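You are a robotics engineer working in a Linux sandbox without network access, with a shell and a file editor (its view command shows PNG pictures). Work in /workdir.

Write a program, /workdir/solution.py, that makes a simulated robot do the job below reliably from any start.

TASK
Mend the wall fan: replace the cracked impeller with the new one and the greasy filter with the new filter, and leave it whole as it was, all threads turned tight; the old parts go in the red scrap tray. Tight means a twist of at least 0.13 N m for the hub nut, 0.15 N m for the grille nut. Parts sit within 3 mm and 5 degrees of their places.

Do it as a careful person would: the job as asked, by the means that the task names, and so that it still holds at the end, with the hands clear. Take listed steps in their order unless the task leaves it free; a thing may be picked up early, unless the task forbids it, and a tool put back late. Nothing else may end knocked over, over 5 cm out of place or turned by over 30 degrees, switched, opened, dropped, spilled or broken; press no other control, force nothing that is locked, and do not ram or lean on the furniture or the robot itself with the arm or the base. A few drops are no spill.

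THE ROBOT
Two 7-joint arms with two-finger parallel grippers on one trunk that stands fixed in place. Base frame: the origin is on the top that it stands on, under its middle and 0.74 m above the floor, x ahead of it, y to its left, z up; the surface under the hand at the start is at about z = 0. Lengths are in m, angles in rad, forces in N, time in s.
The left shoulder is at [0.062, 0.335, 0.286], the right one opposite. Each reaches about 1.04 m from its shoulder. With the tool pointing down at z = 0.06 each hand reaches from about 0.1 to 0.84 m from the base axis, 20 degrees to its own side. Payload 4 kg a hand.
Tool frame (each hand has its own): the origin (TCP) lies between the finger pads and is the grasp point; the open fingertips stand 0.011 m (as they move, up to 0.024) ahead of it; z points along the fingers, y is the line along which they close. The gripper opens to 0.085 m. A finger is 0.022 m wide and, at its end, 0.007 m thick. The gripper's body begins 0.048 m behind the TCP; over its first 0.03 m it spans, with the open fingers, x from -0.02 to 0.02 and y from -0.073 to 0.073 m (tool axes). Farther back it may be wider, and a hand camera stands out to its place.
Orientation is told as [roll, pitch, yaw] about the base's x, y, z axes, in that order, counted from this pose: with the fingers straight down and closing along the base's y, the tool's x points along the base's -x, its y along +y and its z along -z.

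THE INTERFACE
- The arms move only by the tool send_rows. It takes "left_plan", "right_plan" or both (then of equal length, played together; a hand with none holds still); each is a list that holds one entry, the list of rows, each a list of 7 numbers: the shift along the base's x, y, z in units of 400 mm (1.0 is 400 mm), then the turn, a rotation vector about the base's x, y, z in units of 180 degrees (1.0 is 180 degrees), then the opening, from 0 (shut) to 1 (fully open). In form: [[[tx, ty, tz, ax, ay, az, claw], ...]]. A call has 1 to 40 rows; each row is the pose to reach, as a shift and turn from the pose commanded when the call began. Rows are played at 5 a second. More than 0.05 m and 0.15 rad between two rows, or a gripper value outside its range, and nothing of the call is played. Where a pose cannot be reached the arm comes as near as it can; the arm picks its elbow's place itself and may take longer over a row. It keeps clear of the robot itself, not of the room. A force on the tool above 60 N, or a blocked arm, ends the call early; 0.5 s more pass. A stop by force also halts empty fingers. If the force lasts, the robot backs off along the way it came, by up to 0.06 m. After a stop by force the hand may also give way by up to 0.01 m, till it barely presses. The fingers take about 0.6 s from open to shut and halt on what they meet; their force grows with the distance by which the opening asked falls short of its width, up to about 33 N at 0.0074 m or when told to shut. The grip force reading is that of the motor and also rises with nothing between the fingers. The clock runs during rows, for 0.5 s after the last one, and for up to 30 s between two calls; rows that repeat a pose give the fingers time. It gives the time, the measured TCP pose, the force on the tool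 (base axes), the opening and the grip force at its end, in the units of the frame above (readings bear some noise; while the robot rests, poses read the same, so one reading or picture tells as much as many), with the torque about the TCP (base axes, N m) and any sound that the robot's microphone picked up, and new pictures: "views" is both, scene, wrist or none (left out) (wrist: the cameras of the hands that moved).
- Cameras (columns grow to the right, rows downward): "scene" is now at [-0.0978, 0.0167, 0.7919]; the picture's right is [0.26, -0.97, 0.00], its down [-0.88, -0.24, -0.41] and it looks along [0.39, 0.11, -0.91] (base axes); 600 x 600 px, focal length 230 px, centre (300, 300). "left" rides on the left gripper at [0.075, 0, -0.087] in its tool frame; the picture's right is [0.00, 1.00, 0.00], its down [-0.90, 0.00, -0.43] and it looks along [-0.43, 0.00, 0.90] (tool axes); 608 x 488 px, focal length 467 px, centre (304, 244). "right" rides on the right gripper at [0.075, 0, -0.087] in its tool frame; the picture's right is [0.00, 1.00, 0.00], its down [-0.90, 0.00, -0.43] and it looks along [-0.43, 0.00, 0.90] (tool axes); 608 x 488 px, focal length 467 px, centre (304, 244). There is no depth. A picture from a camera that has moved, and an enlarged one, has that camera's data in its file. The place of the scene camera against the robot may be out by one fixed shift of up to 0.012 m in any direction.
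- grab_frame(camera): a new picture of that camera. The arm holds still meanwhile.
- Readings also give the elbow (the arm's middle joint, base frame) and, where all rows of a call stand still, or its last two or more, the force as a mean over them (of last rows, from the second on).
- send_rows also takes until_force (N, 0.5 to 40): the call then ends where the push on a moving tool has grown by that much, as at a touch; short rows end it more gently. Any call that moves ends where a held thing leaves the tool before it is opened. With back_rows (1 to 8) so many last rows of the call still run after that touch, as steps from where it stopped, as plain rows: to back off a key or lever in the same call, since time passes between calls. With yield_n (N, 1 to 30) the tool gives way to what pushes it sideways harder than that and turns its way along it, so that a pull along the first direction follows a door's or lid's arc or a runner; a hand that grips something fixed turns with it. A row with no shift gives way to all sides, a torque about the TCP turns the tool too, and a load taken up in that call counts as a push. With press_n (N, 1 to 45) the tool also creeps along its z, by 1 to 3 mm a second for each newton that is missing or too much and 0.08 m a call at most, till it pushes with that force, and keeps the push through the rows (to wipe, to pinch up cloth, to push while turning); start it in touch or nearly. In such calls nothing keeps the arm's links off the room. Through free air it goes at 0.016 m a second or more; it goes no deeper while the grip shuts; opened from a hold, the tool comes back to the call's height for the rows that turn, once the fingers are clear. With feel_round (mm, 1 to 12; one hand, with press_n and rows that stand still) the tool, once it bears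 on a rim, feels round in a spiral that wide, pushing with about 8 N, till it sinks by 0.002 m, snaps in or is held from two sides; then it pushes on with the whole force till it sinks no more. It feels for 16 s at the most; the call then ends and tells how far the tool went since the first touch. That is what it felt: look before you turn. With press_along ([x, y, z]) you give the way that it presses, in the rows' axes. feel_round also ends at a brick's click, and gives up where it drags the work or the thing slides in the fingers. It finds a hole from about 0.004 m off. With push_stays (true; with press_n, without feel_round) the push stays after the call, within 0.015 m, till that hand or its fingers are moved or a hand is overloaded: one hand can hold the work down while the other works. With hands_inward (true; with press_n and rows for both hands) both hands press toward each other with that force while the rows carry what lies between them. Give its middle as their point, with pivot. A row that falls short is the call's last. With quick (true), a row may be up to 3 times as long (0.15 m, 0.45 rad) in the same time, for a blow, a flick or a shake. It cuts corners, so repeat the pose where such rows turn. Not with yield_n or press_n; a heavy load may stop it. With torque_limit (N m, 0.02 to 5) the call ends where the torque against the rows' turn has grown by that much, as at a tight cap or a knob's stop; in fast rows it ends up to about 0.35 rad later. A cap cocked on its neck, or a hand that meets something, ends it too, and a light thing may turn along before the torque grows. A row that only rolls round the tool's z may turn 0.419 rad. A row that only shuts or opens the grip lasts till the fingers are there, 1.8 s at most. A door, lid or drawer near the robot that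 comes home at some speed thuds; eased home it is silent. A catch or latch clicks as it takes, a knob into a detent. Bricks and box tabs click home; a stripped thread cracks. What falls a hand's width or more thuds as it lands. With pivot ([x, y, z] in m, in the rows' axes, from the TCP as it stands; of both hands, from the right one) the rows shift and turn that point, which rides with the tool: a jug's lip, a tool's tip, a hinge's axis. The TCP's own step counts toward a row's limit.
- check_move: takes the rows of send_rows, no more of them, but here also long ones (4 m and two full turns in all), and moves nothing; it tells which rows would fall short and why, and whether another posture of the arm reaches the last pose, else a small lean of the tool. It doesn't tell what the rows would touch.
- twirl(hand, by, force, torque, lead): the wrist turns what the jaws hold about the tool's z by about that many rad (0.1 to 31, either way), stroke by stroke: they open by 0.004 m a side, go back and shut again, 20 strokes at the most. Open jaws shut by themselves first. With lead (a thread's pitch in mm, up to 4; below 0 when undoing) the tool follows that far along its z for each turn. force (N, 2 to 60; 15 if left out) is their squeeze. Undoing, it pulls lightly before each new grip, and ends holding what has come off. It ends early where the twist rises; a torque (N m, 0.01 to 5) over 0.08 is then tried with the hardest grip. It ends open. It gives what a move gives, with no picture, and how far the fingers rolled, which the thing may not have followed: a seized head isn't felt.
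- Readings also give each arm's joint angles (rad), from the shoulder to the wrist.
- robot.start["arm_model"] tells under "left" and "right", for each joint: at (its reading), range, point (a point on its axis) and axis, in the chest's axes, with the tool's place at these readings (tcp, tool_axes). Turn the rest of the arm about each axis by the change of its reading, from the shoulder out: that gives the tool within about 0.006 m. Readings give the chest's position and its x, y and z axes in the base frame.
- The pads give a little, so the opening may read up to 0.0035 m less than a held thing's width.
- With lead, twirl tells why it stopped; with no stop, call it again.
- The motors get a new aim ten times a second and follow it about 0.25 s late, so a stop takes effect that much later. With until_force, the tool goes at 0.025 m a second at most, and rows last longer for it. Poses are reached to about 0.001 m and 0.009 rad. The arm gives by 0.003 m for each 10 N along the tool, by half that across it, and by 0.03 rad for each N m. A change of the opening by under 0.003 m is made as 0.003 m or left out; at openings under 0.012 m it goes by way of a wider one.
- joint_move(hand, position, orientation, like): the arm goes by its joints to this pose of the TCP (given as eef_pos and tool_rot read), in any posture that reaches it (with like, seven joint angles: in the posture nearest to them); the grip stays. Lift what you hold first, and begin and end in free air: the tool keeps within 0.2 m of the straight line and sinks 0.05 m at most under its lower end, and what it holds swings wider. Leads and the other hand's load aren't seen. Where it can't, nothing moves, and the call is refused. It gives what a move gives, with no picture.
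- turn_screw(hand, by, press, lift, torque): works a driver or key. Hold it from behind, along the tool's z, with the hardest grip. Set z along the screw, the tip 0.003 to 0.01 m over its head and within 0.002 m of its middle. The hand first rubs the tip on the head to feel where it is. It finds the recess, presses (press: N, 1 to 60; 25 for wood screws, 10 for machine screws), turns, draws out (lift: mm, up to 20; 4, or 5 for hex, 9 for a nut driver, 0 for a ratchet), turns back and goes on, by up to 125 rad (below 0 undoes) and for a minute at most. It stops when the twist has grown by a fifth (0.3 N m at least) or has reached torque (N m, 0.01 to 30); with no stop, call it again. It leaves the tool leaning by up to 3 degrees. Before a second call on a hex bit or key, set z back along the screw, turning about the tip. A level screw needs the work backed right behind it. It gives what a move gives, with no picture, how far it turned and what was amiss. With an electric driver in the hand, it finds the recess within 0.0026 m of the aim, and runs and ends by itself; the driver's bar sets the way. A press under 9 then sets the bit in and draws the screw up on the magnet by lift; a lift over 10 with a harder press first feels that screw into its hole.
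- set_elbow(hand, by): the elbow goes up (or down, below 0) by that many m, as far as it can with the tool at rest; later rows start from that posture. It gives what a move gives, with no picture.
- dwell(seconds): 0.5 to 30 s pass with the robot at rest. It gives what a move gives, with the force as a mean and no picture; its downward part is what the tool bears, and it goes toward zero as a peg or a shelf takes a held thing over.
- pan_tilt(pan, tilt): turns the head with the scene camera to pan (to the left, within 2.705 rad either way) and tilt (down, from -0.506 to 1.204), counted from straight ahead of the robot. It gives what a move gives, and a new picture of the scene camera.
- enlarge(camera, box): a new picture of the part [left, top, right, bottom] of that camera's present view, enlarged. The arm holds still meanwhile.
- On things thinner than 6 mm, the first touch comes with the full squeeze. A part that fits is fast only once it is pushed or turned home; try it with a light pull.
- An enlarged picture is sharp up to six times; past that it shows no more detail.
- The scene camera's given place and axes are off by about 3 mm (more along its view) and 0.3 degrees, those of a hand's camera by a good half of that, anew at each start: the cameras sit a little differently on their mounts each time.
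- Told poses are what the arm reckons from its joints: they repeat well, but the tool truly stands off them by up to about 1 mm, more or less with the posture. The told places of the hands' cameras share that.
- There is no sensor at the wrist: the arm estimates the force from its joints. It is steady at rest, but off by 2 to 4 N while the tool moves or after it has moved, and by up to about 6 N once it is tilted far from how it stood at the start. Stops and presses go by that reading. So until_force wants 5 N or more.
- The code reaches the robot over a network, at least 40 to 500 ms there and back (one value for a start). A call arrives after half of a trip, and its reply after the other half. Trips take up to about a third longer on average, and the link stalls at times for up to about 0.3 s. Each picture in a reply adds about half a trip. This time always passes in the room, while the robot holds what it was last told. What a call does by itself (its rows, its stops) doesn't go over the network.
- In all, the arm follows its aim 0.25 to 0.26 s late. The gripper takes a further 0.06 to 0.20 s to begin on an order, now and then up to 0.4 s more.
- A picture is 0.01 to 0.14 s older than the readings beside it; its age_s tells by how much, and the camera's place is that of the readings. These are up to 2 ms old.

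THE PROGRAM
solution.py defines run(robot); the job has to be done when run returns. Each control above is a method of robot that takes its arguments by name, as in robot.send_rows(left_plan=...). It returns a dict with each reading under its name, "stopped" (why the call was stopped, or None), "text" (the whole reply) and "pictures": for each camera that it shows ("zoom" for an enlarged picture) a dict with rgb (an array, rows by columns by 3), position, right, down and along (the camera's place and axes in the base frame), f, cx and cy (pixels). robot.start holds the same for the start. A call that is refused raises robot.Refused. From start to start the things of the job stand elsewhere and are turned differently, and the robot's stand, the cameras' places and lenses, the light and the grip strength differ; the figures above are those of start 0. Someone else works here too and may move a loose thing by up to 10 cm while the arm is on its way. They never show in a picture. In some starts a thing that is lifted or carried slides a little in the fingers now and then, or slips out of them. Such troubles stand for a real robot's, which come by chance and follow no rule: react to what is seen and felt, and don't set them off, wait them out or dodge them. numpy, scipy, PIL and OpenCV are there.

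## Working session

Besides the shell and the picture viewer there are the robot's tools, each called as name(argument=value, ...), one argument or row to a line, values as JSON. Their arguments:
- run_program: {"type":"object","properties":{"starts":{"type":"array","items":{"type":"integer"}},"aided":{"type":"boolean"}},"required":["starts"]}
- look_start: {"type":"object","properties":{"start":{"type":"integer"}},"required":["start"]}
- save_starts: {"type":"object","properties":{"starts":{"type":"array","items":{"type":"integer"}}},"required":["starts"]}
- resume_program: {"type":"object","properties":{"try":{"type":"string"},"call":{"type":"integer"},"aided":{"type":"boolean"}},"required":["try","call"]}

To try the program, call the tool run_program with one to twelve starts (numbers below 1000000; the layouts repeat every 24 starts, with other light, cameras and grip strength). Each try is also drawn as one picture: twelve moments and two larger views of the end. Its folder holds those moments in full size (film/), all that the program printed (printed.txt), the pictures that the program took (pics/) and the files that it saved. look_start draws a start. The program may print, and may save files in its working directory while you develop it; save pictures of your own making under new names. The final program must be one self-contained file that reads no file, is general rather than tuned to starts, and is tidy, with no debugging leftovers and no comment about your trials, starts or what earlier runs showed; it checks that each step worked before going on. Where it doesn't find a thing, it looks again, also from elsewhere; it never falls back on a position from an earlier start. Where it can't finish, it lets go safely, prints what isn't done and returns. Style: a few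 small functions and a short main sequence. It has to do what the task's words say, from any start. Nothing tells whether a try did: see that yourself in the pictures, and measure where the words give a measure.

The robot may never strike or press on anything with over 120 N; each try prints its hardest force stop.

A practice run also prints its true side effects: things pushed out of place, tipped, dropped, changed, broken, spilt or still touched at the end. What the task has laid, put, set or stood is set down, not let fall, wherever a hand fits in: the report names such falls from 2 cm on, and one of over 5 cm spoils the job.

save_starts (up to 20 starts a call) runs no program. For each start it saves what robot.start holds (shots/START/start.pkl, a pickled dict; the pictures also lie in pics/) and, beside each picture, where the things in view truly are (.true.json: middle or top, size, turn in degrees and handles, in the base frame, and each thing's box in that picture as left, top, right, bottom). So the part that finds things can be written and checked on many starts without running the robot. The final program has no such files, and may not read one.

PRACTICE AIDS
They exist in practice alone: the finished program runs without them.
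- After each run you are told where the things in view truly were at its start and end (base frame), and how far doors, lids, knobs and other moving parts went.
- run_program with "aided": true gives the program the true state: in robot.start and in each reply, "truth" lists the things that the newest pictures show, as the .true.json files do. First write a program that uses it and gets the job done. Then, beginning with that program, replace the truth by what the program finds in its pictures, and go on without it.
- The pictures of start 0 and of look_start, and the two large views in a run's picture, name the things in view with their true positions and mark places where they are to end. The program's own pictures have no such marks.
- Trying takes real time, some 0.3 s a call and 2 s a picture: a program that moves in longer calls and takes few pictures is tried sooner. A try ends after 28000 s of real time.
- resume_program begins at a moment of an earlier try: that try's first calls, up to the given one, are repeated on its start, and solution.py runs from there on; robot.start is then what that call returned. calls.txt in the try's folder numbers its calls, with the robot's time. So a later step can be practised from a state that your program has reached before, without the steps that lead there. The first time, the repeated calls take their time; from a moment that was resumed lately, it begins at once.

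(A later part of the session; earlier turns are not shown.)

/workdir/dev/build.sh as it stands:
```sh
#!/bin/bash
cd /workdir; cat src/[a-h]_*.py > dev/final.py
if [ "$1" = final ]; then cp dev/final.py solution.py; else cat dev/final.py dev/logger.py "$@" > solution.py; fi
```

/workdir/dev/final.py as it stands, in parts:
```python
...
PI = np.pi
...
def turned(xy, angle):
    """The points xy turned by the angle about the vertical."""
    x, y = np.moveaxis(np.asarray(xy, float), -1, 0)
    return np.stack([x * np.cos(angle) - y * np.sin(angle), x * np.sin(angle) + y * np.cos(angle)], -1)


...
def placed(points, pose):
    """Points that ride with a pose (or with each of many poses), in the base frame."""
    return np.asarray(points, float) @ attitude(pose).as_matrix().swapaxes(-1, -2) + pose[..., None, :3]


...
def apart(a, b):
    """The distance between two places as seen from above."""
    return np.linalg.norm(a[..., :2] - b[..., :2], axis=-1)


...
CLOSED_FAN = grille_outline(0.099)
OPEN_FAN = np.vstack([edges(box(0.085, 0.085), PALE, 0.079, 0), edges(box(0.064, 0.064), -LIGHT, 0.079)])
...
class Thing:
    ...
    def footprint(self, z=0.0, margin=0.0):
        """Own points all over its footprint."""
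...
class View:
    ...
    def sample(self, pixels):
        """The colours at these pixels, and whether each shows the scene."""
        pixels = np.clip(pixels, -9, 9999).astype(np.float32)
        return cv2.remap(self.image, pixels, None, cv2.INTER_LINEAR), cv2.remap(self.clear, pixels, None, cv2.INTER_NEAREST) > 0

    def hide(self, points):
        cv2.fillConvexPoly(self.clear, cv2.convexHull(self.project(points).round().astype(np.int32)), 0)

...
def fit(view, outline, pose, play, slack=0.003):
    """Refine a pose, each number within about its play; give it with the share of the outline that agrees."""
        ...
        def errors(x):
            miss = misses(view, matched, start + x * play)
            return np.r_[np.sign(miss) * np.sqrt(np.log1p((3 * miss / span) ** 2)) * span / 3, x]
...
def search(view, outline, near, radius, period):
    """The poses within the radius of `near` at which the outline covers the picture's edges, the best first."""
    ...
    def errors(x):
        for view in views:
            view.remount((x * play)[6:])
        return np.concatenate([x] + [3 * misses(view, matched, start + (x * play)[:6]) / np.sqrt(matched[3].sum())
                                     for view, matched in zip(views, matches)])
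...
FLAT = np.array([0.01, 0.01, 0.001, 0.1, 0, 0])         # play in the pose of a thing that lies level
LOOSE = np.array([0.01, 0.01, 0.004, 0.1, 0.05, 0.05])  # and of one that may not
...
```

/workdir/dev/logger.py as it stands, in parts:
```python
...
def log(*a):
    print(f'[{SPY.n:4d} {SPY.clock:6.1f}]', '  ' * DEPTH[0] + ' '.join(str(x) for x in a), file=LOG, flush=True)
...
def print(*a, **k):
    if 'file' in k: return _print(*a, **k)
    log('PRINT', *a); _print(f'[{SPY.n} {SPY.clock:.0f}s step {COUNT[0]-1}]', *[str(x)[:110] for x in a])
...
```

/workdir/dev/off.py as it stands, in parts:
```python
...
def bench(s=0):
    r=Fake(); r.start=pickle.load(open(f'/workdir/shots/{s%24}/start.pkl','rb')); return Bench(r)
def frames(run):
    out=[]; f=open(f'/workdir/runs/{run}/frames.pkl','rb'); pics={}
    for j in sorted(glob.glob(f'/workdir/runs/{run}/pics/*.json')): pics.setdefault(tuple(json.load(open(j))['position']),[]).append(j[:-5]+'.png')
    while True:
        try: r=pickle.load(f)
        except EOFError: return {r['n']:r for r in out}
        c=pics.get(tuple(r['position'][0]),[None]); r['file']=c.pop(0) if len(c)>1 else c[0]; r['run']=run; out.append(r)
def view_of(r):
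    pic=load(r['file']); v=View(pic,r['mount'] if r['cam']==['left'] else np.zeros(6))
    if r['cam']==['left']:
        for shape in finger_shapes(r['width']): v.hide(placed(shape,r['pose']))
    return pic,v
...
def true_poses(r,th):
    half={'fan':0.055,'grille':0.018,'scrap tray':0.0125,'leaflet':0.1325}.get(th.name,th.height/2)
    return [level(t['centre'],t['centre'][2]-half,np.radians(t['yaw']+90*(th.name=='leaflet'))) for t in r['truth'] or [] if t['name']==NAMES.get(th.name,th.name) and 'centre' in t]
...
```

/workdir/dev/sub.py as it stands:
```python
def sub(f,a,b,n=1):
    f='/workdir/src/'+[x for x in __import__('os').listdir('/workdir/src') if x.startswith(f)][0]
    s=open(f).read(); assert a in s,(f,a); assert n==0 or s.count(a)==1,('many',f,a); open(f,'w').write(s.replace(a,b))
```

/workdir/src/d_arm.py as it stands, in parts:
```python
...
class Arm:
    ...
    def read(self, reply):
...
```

View /tmp/a.png

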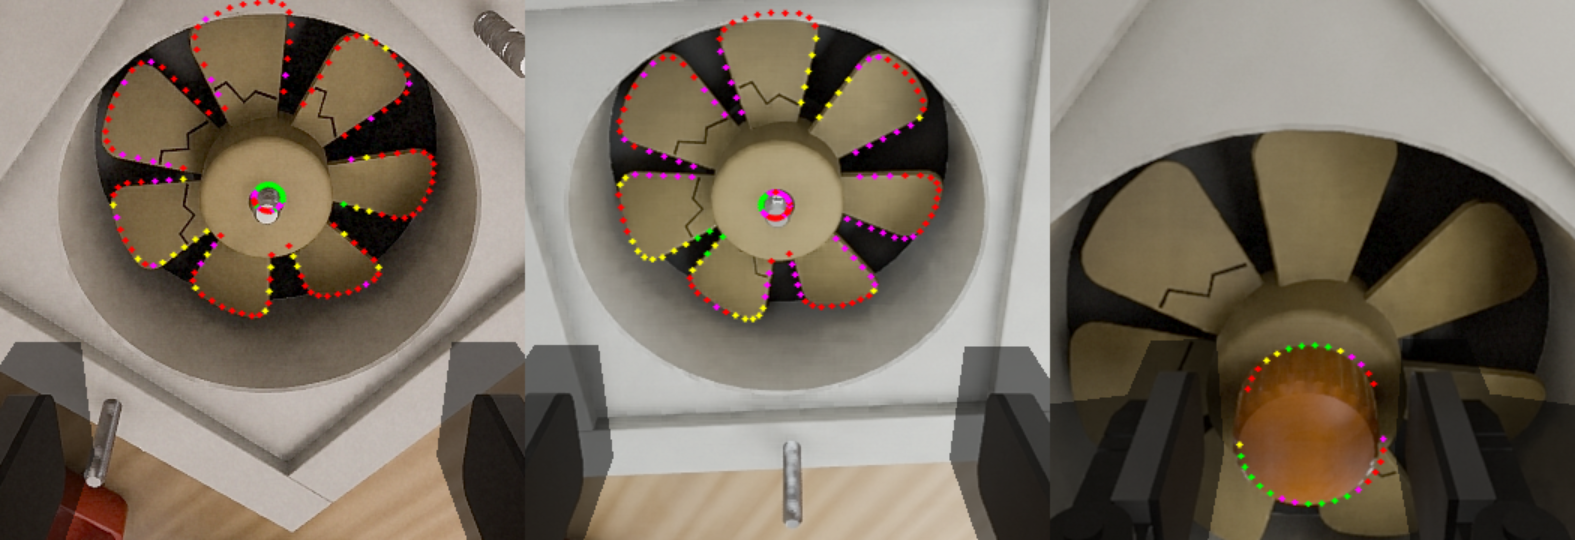

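```bash
cd /workdir; sed -n '/===== 3/,/===== 4/p' runs/023_start20/log.txt | grep -E "left_=13|twirl" | sed 's/.*el \[//; s/\].*//' | awk '{printf "%s/%s/%s ",$2,$3,$7}'; echo; sed -n '/===== 7/,/===== 8/p' runs/023_start20/log.txt | grep -E "left_=13|twirl" | sed 's/.*el \[//; s/\].*//' | awk '{printf "%s/%s/%s ",$2,$3,$7}'; echo
cat > dev/ev.py <<'E'
"""ev.py RUNS...: refit every looked-for thing from its true pose; report shares and errors."""
exec(open('/workdir/dev/off.py').read())
import re,collections
only=[a[2:] for a in sys.argv[1:] if a.startswith('--')]
b=bench(); TH={t.name:t for t in b.things}; R=collections.defaultdict(list)
for run in [a for a in sys.argv[1:] if not a.startswith('--')]:
    F=frames(run); seen=set(); last={}
    for l in open(f'runs/{run}/log.txt'):
        m=re.search(r'< (spot|measure_hold) ([a-z ]+?) (z\S+ r(\S+) )?\[',l)
        if not m or int(l[1:5]) not in F: continue
        n,name=int(l[1:5]),m[2]; r=F[n]; th=TH[name]
        if (n,name) in seen or r['cam']!=['left'] or not r['mount'].any() or (only and not any(o in name for o in only)): continue
        seen.add((n,name)); ts=true_poses(r,th)
        if not ts: continue
        t=min(ts,key=lambda t:apart(t,r['pose']))
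        if apart(t,r['pose'])>0.1: continue
        pic,v=view_of(r); o=th.outline; held=m[1]!='spot'
        if name=='fan':
            o=CLOSED_FAN if r['things'][1][2] else OPEN_FAN
            if r['held'] and r['held'][0]!='fan': h=TH[r['held'][0]]; v.hide(placed(np.vstack([h.footprint(z,0.002) for z in (0,h.height)]),r['held'][1]))
        play=(LOOSE if th.period else LOOSE*(1,1,.2,0,0,0)) if held else FLAT*(1,1,1,*[th.period>0]*3)
        p,q=fit(v,o,t,play); ctx='held' if held else 'close' if m[4]=='0.005' else 'far'
        e=turned((p-t)[:2],-r['pose'][3])
        R[name+(' open' if o is OPEN_FAN else ''),ctx,'fan' if t[2]>0.02 and not held else ''].append((q,*(1000*np.r_[e,p[2]-t[2]]),np.hypot(*p[4:]),run,n))
for k in sorted(R):
    a=np.array([x[:5] for x in R[k]],float); w=min(R[k])
    print(f"{' '.join(k):32s} n{len(a):3d} q {np.percentile(a[:,0],[0,10,50]).round(2)} err {a[:,1:4].mean(0).round(1)} sd {a[:,1:4].std(0).round(1)} tilt {a[:,4].max():.3f} worst {w[5]} {w[6]}")
E
python3 - <<'E'
import sys; sys.path.insert(0,'dev')
from sub import sub
sub('c',"""    colours, clear = view.sample(pixels[:, None] + offsets[:, None] * normals[:, None])
    profile = np.einsum('nkc,nc->nk', colours, outline[:, 6:9])
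""","""    lines = [view.sample((pixels + side * turned(normals, PI / 2))[:, None] + offsets[:, None] * normals[:, None]) for side in (-1, 0, 1)]
    colours, clear = np.mean([colours for colours, _ in lines], axis=0), lines[1][1]
    profile = np.einsum('nkc,nc->nk', colours, outline[:, 6:9]) / (0.15 + 0.85 * colours.mean(2).max(1, keepdims=True))
""")
E
dev/build.sh; python3 dev/ev.py 023_start{0,6,15,20}
```

```text
0.71/1.7/-1.07 0.6/-1.41/1.29 0.21/0.8/-1.92 0.68/-1.5/1.2 0.19/0.6/-2.02 0.7/-1.51/1.2 0.18/0.56/-2.01 0.72/-1.53/1.16 0.19/0.69/-1.98 0.72/-1.54/1.17 0.19/0.69/-1.96 0.73/-1.55/1.16 0.18/0.63/-2. 0.7/-1.53/1.2 0.17/0.57/-2.04 0.43/1.52/-2.99 
0.78/1.31/-1.13 0.7/-1.04/1.31 0.48/0.66/-1.66 0.8/-1.19/1.22 0.52/0.79/-1.53 0.78/-1.17/1.23 0.48/0.67/-1.65 0.8/-1.19/1.22 0.53/0.86/-1.5 0.74/-1.12/1.27 0.58/1./-1.37 0.81/-1.22/1.2 0.54/0.91/-1.46 0.58/1.06/-2.61 
cracked impeller far fan         n 24 q [0.43 0.47 0.59] err [-1.2 -0.2  1.5] sd [0.9 0.7 0.6] tilt 0.000 worst 023_start6 216
fan far                          n 12 q [0.83 0.87 0.92] err [-0.  -0.4  0.1] sd [0.6 0.5 0.2] tilt 0.000 worst 023_start6 39
fan open far                     n 44 q [0.84 0.84 0.95] err [-0.  -0.4 -0.4] sd [0.5 0.7 0.3] tilt 0.000 worst 023_start15 248
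greasy filter close fan          n  4 q [0.97 0.98 0.99] err [-0.2 -0.2  0.3] sd [0.5 0.2 0.3] tilt 0.000 worst 023_start6 150
greasy filter far                n  4 q [1. 1. 1.] err [-0.   0.1  0.5] sd [0.4 0.4 0.2] tilt 0.000 worst 023_start15 163
greasy filter far fan            n  4 q [1. 1. 1.] err [-0.3 -0.   0.5] sd [0.6 0.4 0.3] tilt 0.000 worst 023_start6 146
greasy filter held               n  8 q [0.98 0.98 0.99] err [-0.3 -0.1  0.6] sd [0.5 0.5 0.5] tilt 0.005 worst 023_start6 156
grille close fan                 n  4 q [0.82 0.85 0.92] err [-0.2 -0.1  0.2] sd [0.4 0.3 0.2] tilt 0.000 worst 023_start6 129
grille far                       n  4 q [0.96 0.96 0.98] err [-0.2  0.2 -0.1] sd [0.1 0.3 0.2] tilt 0.000 worst 023_start6 142
grille far fan                   n  4 q [0.93 0.94 0.99] err [-0.1  0.  -0. ] sd [0.4 0.5 0.2] tilt 0.000 worst 023_start6 125
grille held                      n  8 q [0.78 0.84 0.9 ] err [-0.3 -0.   0. ] sd [0.4 0.3 0.3] tilt 0.005 worst 023_start6 131
grille nut close                 n  1 q [1. 1. 1.] err [-0.6  0.1 -0.4] sd [0. 0. 0.] tilt 0.000 worst 023_start20 87
grille nut close fan             n  8 q [0.89 0.92 0.97] err [ 0.4 -0.3 -0.4] sd [0.2 0.5 0.1] tilt 0.000 worst 023_start20 43
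grille nut far                   n 10 q [0.96 0.97 1.  ] err [-0.2  0.2  0.4] sd [0.4 0.6 0.1] tilt 0.000 worst 023_start20 83
grille nut far fan               n  8 q [0.97 0.97 0.97] err [ 0.2 -0.4  0.1] sd [0.3 0.4 0.2] tilt 0.000 worst 023_start6 39
grille nut held                  n 18 q [0.84 0.92 1.  ] err [ 0.2 -0.3 -0.5] sd [0.5 0.6 0.2] tilt 0.000 worst 023_start20 69
hub nut close fan                n 16 q [0.84 0.87 0.93] err [ 0.2 -0.9 -0.2] sd [0.2 0.4 0.1] tilt 0.000 worst 023_start15 238
hub nut far                      n  3 q [1. 1. 1.] err [-0.4 -0.3 -0.1] sd [0.1 0.6 0.1] tilt 0.000 worst 023_start20 234
hub nut far fan                  n 16 q [0.94 0.96 1.  ] err [-0.  -0.9 -0.7] sd [0.3 0.3 0.1] tilt 0.000 worst 023_start15 241
hub nut held                     n  6 q [0.99 1.   1.  ] err [ 0.1 -0.2 -0. ] sd [0.6 0.5 0.3] tilt 0.000 worst 023_start20 225
scrap tray far                   n 14 q [0.94 0.95 0.97] err [-0.2  0.6 -1.1] sd [0.4 0.4 0.3] tilt 0.000 worst 023_start15 145
```

```bash
cd /workdir; ls; ls dev; wc -l src/*; cat src/a_head* src/b_parts*
```

```text
dev
pics
runs
shots
solution.py
src
start0
build.sh
camcheck.py
e1.py
e10.py
e11.py
e12.py
e13.py
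e14.py
e2.py
e3.py
e4.py
e5.py
e6.py
e7.py
e8.py
e9.py
ev.py
final.py
lib0.py
lib1.py
logger.py
mock.py
mont.py
off.py
plan_view.py
reach.py
rect.py
resume.py
show.sh
sub.py
t2.py
t3.py
t4.py
t_scene.py
t_survey.py
topdown.py
   58 src/a_head.py
  117 src/b_parts.py
  152 src/c_see.py
  129 src/d_arm.py
  136 src/e_bench.py
  107 src/f_plan.py
  179 src/g_handle.py
  251 src/h_steps.py
 1129 total
"""Mend the wall fan: take it apart, scrap the old filter and impeller, fit the new ones, close it again.

The left arm does the work while the right one is held up out of its way. Every part is found by fitting its
outline to the pictures, and every step is checked and, if need be, done again. Lengths are in m, angles in rad.
A pose is [x, y, z, yaw, pitch, roll]: of a thing's foot, or of the point where a hand's pads pinch.
"""
from dataclasses import dataclass
from itertools import product

import cv2
import numpy as np
from scipy import ndimage, optimize
from scipy.spatial.transform import Rotation

PI = np.pi
UP = np.array([0, 0, 1, 0, 0, 0])
YAW = np.array([0, 0, 0, 1, 0, 0])


class Trouble(Exception):
    """A step did not go as it should."""


def wrap(angle, period=2 * PI):
    return (angle + period / 2) % period - period / 2


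def turned(xy, angle):
    """The points xy turned by the angle about the vertical."""
    x, y = np.moveaxis(np.asarray(xy, float), -1, 0)
    return np.stack([x * np.cos(angle) - y * np.sin(angle), x * np.sin(angle) + y * np.cos(angle)], -1)


def attitude(pose):
    return Rotation.from_euler('ZYX', pose[..., 3:6])


def placed(points, pose):
    """Points that ride with a pose (or with each of many poses), in the base frame."""
    return np.asarray(points, float) @ attitude(pose).as_matrix().swapaxes(-1, -2) + pose[..., None, :3]


def carried(pose, before, after):
    """Where a pose ends up if it is fixed to another that goes from `before` to `after`."""
    turn = attitude(after) * attitude(before).inv()
    angles = (turn * attitude(pose)).as_euler('ZYX')
    yaw = pose[3] + after[3] - before[3]
    return np.r_[after[:3] + turn.apply(pose[:3] - before[:3]), yaw + wrap(angles[0] - yaw), angles[1:]]


def level(xy, z=0.0, yaw=0.0):
    return np.array([xy[0], xy[1], z, yaw, 0, 0])


def apart(a, b):
    """The distance between two places as seen from above."""
    return np.linalg.norm(a[..., :2] - b[..., :2], axis=-1)


# ---------------------------------------------------------------- the things and what they look like

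# Weights of red, green and blue under which a thing stands out from what lies beside it.
LIGHT, PALE, BLUE, RED, OLIVE, WOOD = np.array(
    [[.33, .33, .33], [-.6, 0, 1], [-.4, 0, .4], [.6, -.8, 0], [-1.1, 2, -.9], [-.3, 1, -.7]])
STUDS = 0.074


def edges(corners, colour, top, bottom=None, step=0.005):
    """Samples [x, y, top, bottom, outward normal, colour] along a line that has that colour on its left.

    Where its side faces the camera, an edge is seen at the height `bottom`, else at `top`.
    """
    corners, rows = np.c_[corners, np.broadcast_to(top, len(corners))], []
    for a, b in zip(corners, corners[1:]):
        count = int(np.ceil(apart(a, b) / step))
        for x, y, z in a + (b - a) * (np.arange(count)[:, None] + 0.5) / count:
            rows.append([x, y, z, z if bottom is None else bottom, *turned((b - a)[:2] / apart(a, b), -PI / 2), *colour])
    return np.array(rows)


def box(half_x, half_y, y=0.0):
    return np.array([(1, -1), (1, 1), (-1, 1), (-1, -1), (1, -1)]) * (half_x, half_y) + (0, y)


def ring(radius):
    return turned([radius * 1.005, 0], np.linspace(0, 2 * PI, 33))


def grille_outline(top):
    slots = [(side * (a + b) / 2, (b - a) / 2) for a, b in ((.0195, .0255), (.0325, .0395), (.0465, .0535), (.0605, .066))
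             for side in (-1, 1)]
    sides = [edges(box(0.064, half, y), -LIGHT, top, step=0.008) for y, half in slots]
    ends = [edges([(x, y - x / 40), (x, y + x / 40)], -LIGHT, top, step=0.001) for y, _ in slots for x in (-0.064, 0.064)]
    return np.vstack([edges(box(0.085, 0.085), PALE, top, 0), *sides, *ends])


def filter_outline(colour):
    pads = np.vstack([edges(box(0.055, 0.026, y), colour, 0.006) for y in (-0.029, 0.029)])
    return pads[np.linalg.norm(pads[:, :2], axis=1) > 0.028]


def impeller_outline(colour):
    blade = np.array([(.0229, -.0087, .0072), (.0449, -.0153, .0048), (.0498, -.0122, .0059), (.0517, -.0006, .0101),
                      (.0499, .0097, .0132), (.0453, .0126, .0136), (.0228, .0077, .0118)])
    blades = [edges(turned(blade[:, :2], k * 2 * PI / 7), colour, blade[:, 2] + 0.001) for k in range(7)]
    return np.vstack([edges(ring(0.0043), -LIGHT, 0.0245), *blades])


CLOSED_FAN = grille_outline(0.099)
OPEN_FAN = np.vstack([edges(box(0.085, 0.085), PALE, 0.079, 0), edges(box(0.064, 0.064), -LIGHT, 0.079)])


@dataclass(eq=False)
class Thing:
    """Something on the table. Its footprint is a box with these half sizes, widened all round by the radius."""
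    name: str
    half: tuple
    radius: float
    height: float
    outline: np.ndarray = None
    period: float = PI          # turned by this it looks the same; 0 if it is round
    pinch: float = 0.0          # how far over its foot the pads hold it
    width: float = 0.0          # how wide it is there
    seat: tuple = None          # its place in the fan: how far along the line of the studs, and how high
    pitch: float = 0.0          # of its thread
    travel: float = 0.0         # how far it goes down its thread
    ramp: float = 1e-6          # how far behind its front it reaches its height
    fitted: bool = False
    pose: np.ndarray = None

    def own(self, xy):
        return turned(xy[..., :2] - self.pose[:2], -self.pose[3])

    def distance(self, xy):
        return np.linalg.norm(np.maximum(abs(self.own(xy)) - self.half, 0), axis=-1) - self.radius

    def holds(self, xy, margin=0.0):
        return (abs(self.own(xy)) <= np.array(self.half) - margin).all(-1)

    def top_at(self, xy, margin):
        share = np.clip((self.own(xy)[..., 0] + self.half[0] + self.radius + margin) / self.ramp, 0, 1)
        return np.where(self.distance(xy) < margin, self.pose[2] + self.height * share, -np.inf)

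    def footprint(self, z=0.0, margin=0.0):
        """Own points all over its footprint."""
        if self.radius:
            xy = np.vstack([ring(self.radius + margin)[::3], (0, 0)])
        else:
            xy = np.stack(np.meshgrid(*[np.linspace(-h - margin, h + margin, 5) for h in self.half]), -1).reshape(-1, 2)
        return np.c_[xy, np.full(len(xy), z)]


def make_filter(name, colour, fitted):
    return Thing(name, (0.062, 0.062), 0, 0.021, filter_outline(colour), PI, 0.012, 0.012, (0, 0.072), fitted=fitted)


def make_impeller(name, colour, fitted):
    return Thing(name, (0, 0), 0.052, 0.024, impeller_outline(colour), 2 * PI / 7, 0.018, 0.040, (0, 0.028), fitted=fitted)


def make_grille_nut(x):
    outline = edges(ring(0.0133), -0.7 * LIGHT, 0.016, 0.006)
    return Thing('grille nut', (0, 0), 0.0135, 0.016, outline, 0, 0.0065, 0.027, (x, 0.099), 0.001, 0.0061, fitted=True)


def make_hub_nut():
    outline = edges(ring(0.0128), RED, 0.0145, 0)
    return Thing('hub nut', (0, 0), 0.013, 0.018, outline, 0, 0.0065, 0.026, (0, 0.052), 0.00125, 0.0068, fitted=True)


def make_leaflet():
    corners = [(0.051, 0.21), (-0.0965, 0.21), (-0.0965, -0.21), (0.051, -0.21), (0.051, 0.21)]
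    outline = edges(corners, PALE, [0.265, 0, 0, 0.265, 0.265], step=0.008)
    return Thing('leaflet', (0.0965, 0.21), 0, 0.265, outline, 2 * PI, ramp=0.147)
```

```bash
cd /workdir; cat src/c_see* src/d_arm*
```

```text
# ---------------------------------------------------------------- seeing

class View:
    """A picture and its camera; `mount` corrects the camera's told place and axes, in the camera's own axes."""

    def __init__(self, picture, mount=np.zeros(6)):
        image = cv2.GaussianBlur(picture['rgb'].astype(np.float32), (0, 0), 0.7)
        self.image = image / np.percentile(image.mean(2), 75)
        self.clear = np.pad(np.ones(np.array(image.shape[:2]) - 4, np.uint8), 2)
        self.told = np.array(picture['position']), np.array([picture[k] for k in ('right', 'down', 'along')]).T
        self.focal, self.centre = picture['f'], np.array([picture['cx'], picture['cy']]) - 0.5
        self.remount(mount)

    def remount(self, mount):
        self.eye = self.told[0] + self.told[1] @ mount[:3]
        self.axes = self.told[1] @ Rotation.from_rotvec(mount[3:]).as_matrix()

    def project(self, points):
        seen = (points - self.eye) @ self.axes
        return self.centre + self.focal * seen[..., :2] / np.maximum(seen[..., 2:], 1e-3)

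    def sample(self, pixels):
        """The colours at these pixels, and whether each shows the scene."""
        pixels = np.clip(pixels, -9, 9999).astype(np.float32)
        return cv2.remap(self.image, pixels, None, cv2.INTER_LINEAR), cv2.remap(self.clear, pixels, None, cv2.INTER_NEAREST) > 0

    def hide(self, points):
        cv2.fillConvexPoly(self.clear, cv2.convexHull(self.project(points).round().astype(np.int32)), 0)

    def pixel_size(self, point):
        return np.linalg.norm(point - self.eye) / self.focal

    def slopes(self, corner, count, cell, z, colour):
        """A map of the level z, seen from above, of how this colour falls along x and y; long vectors are sharp edges."""
        grid = np.stack(np.meshgrid(*[c + cell * np.arange(count) for c in corner], [z], indexing='ij'), -1)[:, :, 0]
        image, clear = self.sample(self.project(grid))
        fall = -np.dstack(np.gradient(cv2.GaussianBlur(image @ np.float32(colour), (0, 0), 1.0)))
        return fall / (np.linalg.norm(fall, axis=2, keepdims=True) + 0.025) * cv2.erode(np.uint8(clear), np.ones((7, 7)))[..., None]


def seen_points(outline, pose, view):
    """The outline's own points, each at the height at which this view shows it."""
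    eye = turned(view.eye[:2] - pose[:2], -pose[3])
    facing = ((eye - outline[:, :2]) * outline[:, 4:6]).sum(1) > 0
    return np.c_[outline[:, :2], np.where(facing, outline[:, 3], outline[:, 2])]


def match(view, outline, pose, span):
    """Look across each edge sample for the picture's edge: own points, pixels found, normals, strength, in view."""
    own = seen_points(outline, pose, view)
    pixels = view.project(placed(own, pose))
    along = view.project(placed(own + 0.001 * np.c_[turned(outline[:, 4:6], PI / 2), np.zeros(len(own))], pose)) - pixels
    normals = turned(along, PI / 2) / np.maximum(np.linalg.norm(along, axis=1, keepdims=True), 1e-9)
    offsets = np.arange(-np.ceil(span) - 1.5, np.ceil(span) + 1.6, 0.5)
    lines = [view.sample((pixels + side * turned(normals, PI / 2))[:, None] + offsets[:, None] * normals[:, None]) for side in (-1, 0, 1)]
    colours, clear = np.mean([colours for colours, _ in lines], axis=0), lines[1][1]
    profile = np.einsum('nkc,nc->nk', colours, outline[:, 6:9]) / (0.15 + 0.85 * colours.mean(2).max(1, keepdims=True))
    fall, rows = profile[:, :-4] - profile[:, 4:], np.arange(len(own))
    best = fall[:, 1:-1].argmax(1) + 1
    before, peak, after = fall[rows, best - 1], fall[rows, best], fall[rows, best + 1]
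    shift = offsets[best + 2] + 0.25 * (before - after) / np.minimum(before - 2 * peak + after, -1e-9)
    found = clear.all(1) & (peak > 0.035) & (peak >= before) & (peak >= after)
    return own, pixels + shift[:, None] * normals, normals, found * np.minimum(peak / 0.09, 1), clear.all(1)


def misses(view, matched, pose):
    """By how many pixels the outline at this pose misses each edge that was found."""
    own, pixels, normals, strength, _ = matched
    return ((view.project(placed(own, pose)) - pixels) * normals).sum(1)[strength > 0]


def fit(view, outline, pose, play, slack=0.003):
    """Refine a pose, each number within about its play; give it with the share of the outline that agrees."""
    start, pose, play = np.array(pose, float), np.array(pose, float), np.array(play)
    for span in np.maximum(slack / view.pixel_size(pose[:3]) * np.array([1, 0.5, 0.25]), 2):
        matched = match(view, outline, pose, span)
        if matched[3].sum() < 10:
            return pose, 0.0

        def errors(x):
            miss = misses(view, matched, start + x * play)
            return np.r_[np.sign(miss) * np.sqrt(np.log1p((3 * miss / span) ** 2)) * span / 3, x]
        pose = start + play * optimize.least_squares(errors, (pose - start) / np.maximum(play, 1e-9), max_nfev=15).x
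    matched = match(view, outline, pose, 3)
    close = abs(misses(view, matched, pose)) < max(1.2, 0.0006 / view.pixel_size(pose[:3]))
    return pose, matched[3][matched[3] > 0][close].sum() / max(matched[4].sum(), 0.35 * len(outline))


def search(view, outline, near, radius, period):
    """The poses within the radius of `near` at which the outline covers the picture's edges, the best first."""
    outline = outline[outline[:, 2] < 0.12]
    height, extent = near[2] + np.median(outline[:, 2]), np.linalg.norm(outline[:, :2], axis=1).max()
    cell = max(view.pixel_size(near[:3]), 0.001, extent / 45, radius / 300)
    yaws = near[3] + wrap(np.arange(0, period, 2.2 * cell / extent), period) if period else near[3:4]
    pad = int(1.3 * extent / cell) + 2
    size = 2 * (int(radius / cell) + pad) + 1
    corner = near[:2] - cell * (size // 2)
    colours, group = np.unique(outline[:, 6:9], axis=0, return_inverse=True)
    maps = [view.slopes(corner, size, cell, height, colour).astype(np.float32) for colour in colours]
    best = np.full((size - 2 * pad,) * 2, -np.inf)
    best_yaw = np.zeros_like(best)
    for yaw in yaws:
        pose = level(near, near[2], yaw)
        rays = placed(seen_points(outline, pose, view), pose) - view.eye
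        cells = np.round(((view.eye + rays * (height - view.eye[2]) / rays[:, 2:])[:, :2] - near[:2]) / cell).astype(int) + pad
        score = 0
        for k, slopes in enumerate(maps):
            use = (group.ravel() == k) & ((cells >= 0) & (cells <= 2 * pad)).all(1)
            stencil = np.zeros((2 * pad + 1, 2 * pad + 1, 2), np.float32)
            np.add.at(stencil, tuple(cells[use].T), turned(outline[use, 4:6], yaw))
            score = score + cv2.matchTemplate(slopes, stencil, cv2.TM_CCORR)
        best_yaw[score > best] = yaw
        best = np.maximum(best, score)
    peaks = np.argwhere((best == ndimage.maximum_filter(best, int(0.03 / cell) | 1)) & (best > 0.05 * len(outline)))
    peaks = peaks[np.argsort(-best[tuple(peaks.T)])]
    return [level(corner + cell * (peak + pad), near[2], best_yaw[tuple(peak)]) for peak in peaks]


def find_mount(views, outline, poses):
    """The correction of a hand camera under which all its views put one thing at one place; also that place."""
    matches = [match(view, outline, pose, 3) for view, pose in zip(views, poses)]
    start, play = level(poses[0], 0, poses[0][3]), np.array([.01, .01, 0, .05, 0, 0, .0025, .0025, .004, .004, .004, .004])

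    def errors(x):
        for view in views:
            view.remount((x * play)[6:])
        return np.concatenate([x] + [3 * misses(view, matched, start + (x * play)[:6]) / np.sqrt(matched[3].sum())
                                     for view, matched in zip(views, matches)])
    best = optimize.least_squares(errors, np.zeros(12), loss='soft_l1', f_scale=0.5).x * play
    return best[6:], start + best[:6]


def find_table(view, inside):
    """The table top: the rectangle round these points along whose sides the wood ends most clearly."""
    cell, count = 0.005, 440
    corner = inside.mean(0) - cell * count / 2
    slopes = view.slopes(corner, count, cell, 0.0, WOOD).reshape(-1, 2)
    cells = (cell * (np.indices((count, count)).reshape(2, -1).T - count / 2))[np.linalg.norm(slopes, axis=1) > 0.3]
    slopes = slopes[np.linalg.norm(slopes, axis=1) > 0.3]
    found = []
    for yaw in np.arange(0, PI / 2, 0.01):
        sides = []
        for normal in turned([1, 0], yaw + np.arange(4) * PI / 2):
            line = np.bincount(np.clip(cells @ normal / cell, 0, count).astype(int), slopes @ normal, count + 1)
            line[:int(((inside - inside.mean(0)) @ normal).max() / cell)] = 0
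            sides.append((line.max(), line.argmax() * cell))
        found.append((sum(score for score, _ in sides), yaw, np.array([reach for _, reach in sides])))
    _, yaw, reach = max(found, key=lambda one: one[0])
    middle = inside.mean(0) + turned((reach[:2] - reach[2:]) / 2, yaw)
    return Thing('table', tuple((reach[:2] + reach[2:]) / 2), 0, 0, pose=level(middle, 0, yaw))


# ---------------------------------------------------------------- the arms

TCP, WRIST = [(0, 0, 0.02)], [(0, 0, 0.3295)]   # over the pinch
UPPER_ARM = 1.34                                # in lengths of the forearm
FOLDED, STRETCHED = 0.253, 0.725                # limits for the distance from shoulder to wrist
TURN_LOW, TURN_HIGH = -5.4, -0.9                # limits for the hand's yaw, counted from the arm's heading


def mirrored(rows):
    return np.array([(sx * x, sy * y, z) for x, y, z in rows for sx in (-1, 1) for sy in (-1, 1)])


def hand_shape(opening):
    """Own points on the outside of a hand: fingers, body and camera."""
    y = opening / 2
    gripper = [(.011, y + .008, -.0045), (.015, y + .02, .03), (.02, .073, .068), (.02, .035, .068), (.04, .04, .11), (.05, .05, .2)]
    return np.vstack([mirrored(gripper), mirrored([(.022, .025, .085)]) - (0.08, 0, 0)])


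def finger_shapes(opening):
    """Sets of own points whose hulls cover the fingers as the hand's camera sees them."""
    y = opening / 2
    pad = [(x, y + dy, z) for x in (-.013, .013) for dy in (-.002, .010) for z in (-.006, .045)]
    link = [(x, dy, z) for x in (-.017, .017) for dy, z in ((y + .004, .018), (y + .02, .022), (y - .002, .06), (.075, .055), (.075, .07))]
    return [np.array(shape) * (1, side, 1) for shape in (pad, link) for side in (-1, 1)]


class Arm:
    def __init__(self, robot, side):
        self.robot, self.side = robot, side
        self.shoulder = np.array(robot.start['arm_model'][side]['point'][1]) + robot.start['chest position']
        self.read(robot.start)
        self.opening = self.width

    def read(self, reply):
        roll, pitch, yaw = reply[self.side + '_tool_rot']
        pose = np.r_[reply[self.side + '_eef_pos'], yaw, pitch, roll]
        pose[:3] = placed(np.negative(TCP), pose)[0]
        self.joints = reply[self.side + '_joint angles']
        about = self.heading(pose) - PI + self.joints[6] * (1 if self.side == 'right' else -1)
        pose[3] = about + wrap(yaw - about)
        self.pose, self.width, self.elbow = pose, reply[self.side + '_width'], np.array(reply[self.side + '_elbow'])
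        return reply['stopped']

    def heading(self, pose):
        return np.arctan2(pose[..., 1] - self.shoulder[1], pose[..., 0] - self.shoulder[0])

    def polar(self, pose):
        """A hand's pose as [radius, heading, z, yaw from the heading, pitch, roll] about the shoulder."""
        return np.r_[apart(pose, self.shoulder), self.heading(pose), pose[2], pose[3] - self.heading(pose), pose[4:]]

    def cartesian(self, polar):
        pose = np.array(polar, float)
        pose[..., 3] += pose[..., 1]
        pose[..., :2] = self.shoulder[:2] + turned(pose[..., :2] * (1, 0), pose[..., 1])
        return pose

    def wrist(self, poses):
        """The wrist's place from the shoulder at each of these poses."""
        return placed(WRIST, poses)[..., 0, :] - self.shoulder

    def reaches(self, poses):
        span = np.linalg.norm(self.wrist(poses), axis=-1)
        off_body = apart(placed([(0, 0, 0.1), (-0.08, 0, 0.085)], poses), self.shoulder) > (0.14, 0.1)
        return (span > FOLDED - 1e-6) & (span < STRETCHED) & off_body.all(-1)

    def play(self, poses, openings=None, **stops):
        """Go through these poses; tell whether one of the stops asked for ended the move."""
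        openings = np.broadcast_to(self.opening if openings is None else openings, len(poses))
        for k in range(0, len(poses), 40):
            rows = [[*(placed(TCP, pose) - placed(TCP, self.pose))[0] / 0.4,
                     *(attitude(pose) * attitude(self.pose).inv()).as_rotvec() / PI, min(opening / 0.085, 1)]
                    for pose, opening in zip(poses[k:k + 40], openings[k:k + 40])]
            stopped = self.read(self.robot.send_rows(**{self.side + '_plan': [np.array(rows).tolist()]}, **stops))
            self.opening, last = openings[k:k + 40][-1], poses[k:k + 40][-1]
            if stopped and (not stops or 'left the tool' in stopped):
                raise Trouble(stopped)
            if stopped:
                return True
            if np.linalg.norm(self.pose[:3] - last[:3]) > 0.012 or abs(wrap(self.pose[3:] - last[3:])).max() > 0.1:
                raise Trouble('the arm fell short of a pose')
        return False

    def follow(self, corners, step=0.04, opening=None, **stops):
        """Go along straight lines through these poses, by no more than `step` a row."""
        corners = np.vstack([self.pose, corners])
        moves = np.diff(corners, axis=0)
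        rows = np.maximum(np.linalg.norm(moves[:, :3], axis=1) / step, np.linalg.norm(moves[:, 3:], axis=1) / 0.13)
        rows = np.r_[0, np.cumsum(rows + 1e-6)]
        at = np.linspace(0, rows[-1], int(np.ceil(rows[-1])) + 1)[1:]
        return self.play(np.array([np.interp(at, rows, column) for column in corners.T]).T, opening, **stops)

    def straighten(self):
        """Bring the elbow back into the arm's upright plane; it lags behind as the hand goes round the shoulder."""
        if abs(self.joints[2]) > 0.35:
            (x, y, z), bend = self.wrist(self.pose), self.joints[3]
            heading, tilt = np.arctan2(y, x), np.arctan2(np.hypot(x, y), z) - np.arctan2(np.sin(bend), UPPER_ARM + np.cos(bend))
            like = [-heading, tilt, 0, bend, 0, PI - tilt - bend, heading - PI - self.pose[3]]
            self.read(self.robot.joint_move(hand=self.side, position=placed(TCP, self.pose)[0].tolist(),
                                            orientation=wrap(self.pose[:2:-1]).tolist(), like=np.array(like).tolist()))

    def grip(self, opening):
        self.play([self.pose], opening)

    def lower(self, goal, beyond=0.0):
        """Go straight down to the goal and so far beyond it, until something is met; give the height over the goal."""
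        self.follow([goal + UP * (self.pose[2] - goal[2])])
        heights = np.arange(self.pose[2] - goal[2], 0.008 if beyond else 0, -0.005)[1:]
        heights = np.r_[heights, np.arange(min(0.008, self.pose[2] - goal[2]), -beyond, -0.002) if beyond else [], -beyond]
        self.play([goal + UP * height for height in heights], until_force=7)
        return self.pose[2] - goal[2]

    def twirl(self, **how):
        """Turn what the fingers hold; give why it ended, and how far the fingers rolled."""
        reply = self.robot.twirl(hand=self.side, **how)
        stopped = self.read(reply) or ''
        self.opening = 0.0 if 'still held' in stopped else self.width
        return stopped, abs(reply['fingers rolled'])

    def raise_high(self):
        """Lift the hand over everything, keeping the arm in the upright plane in which it stands."""
        heading, start = self.heading(self.pose), self.pose
        corners = []
        for radius, z, tip in ((apart(start, self.shoulder), 0.42, 0), (0.46, 0.6, 0.5), (0.5, 0.78, 1.15)):
            angles = (Rotation.from_rotvec([*turned([0, -tip], heading), 0]) * attitude(start)).as_euler('ZYX')
            corners.append(np.r_[self.cartesian([radius, heading, z, 0, 0, 0])[:3], start[3] + wrap(angles[0] - start[3]), angles[1:]])
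        self.follow(corners)
```

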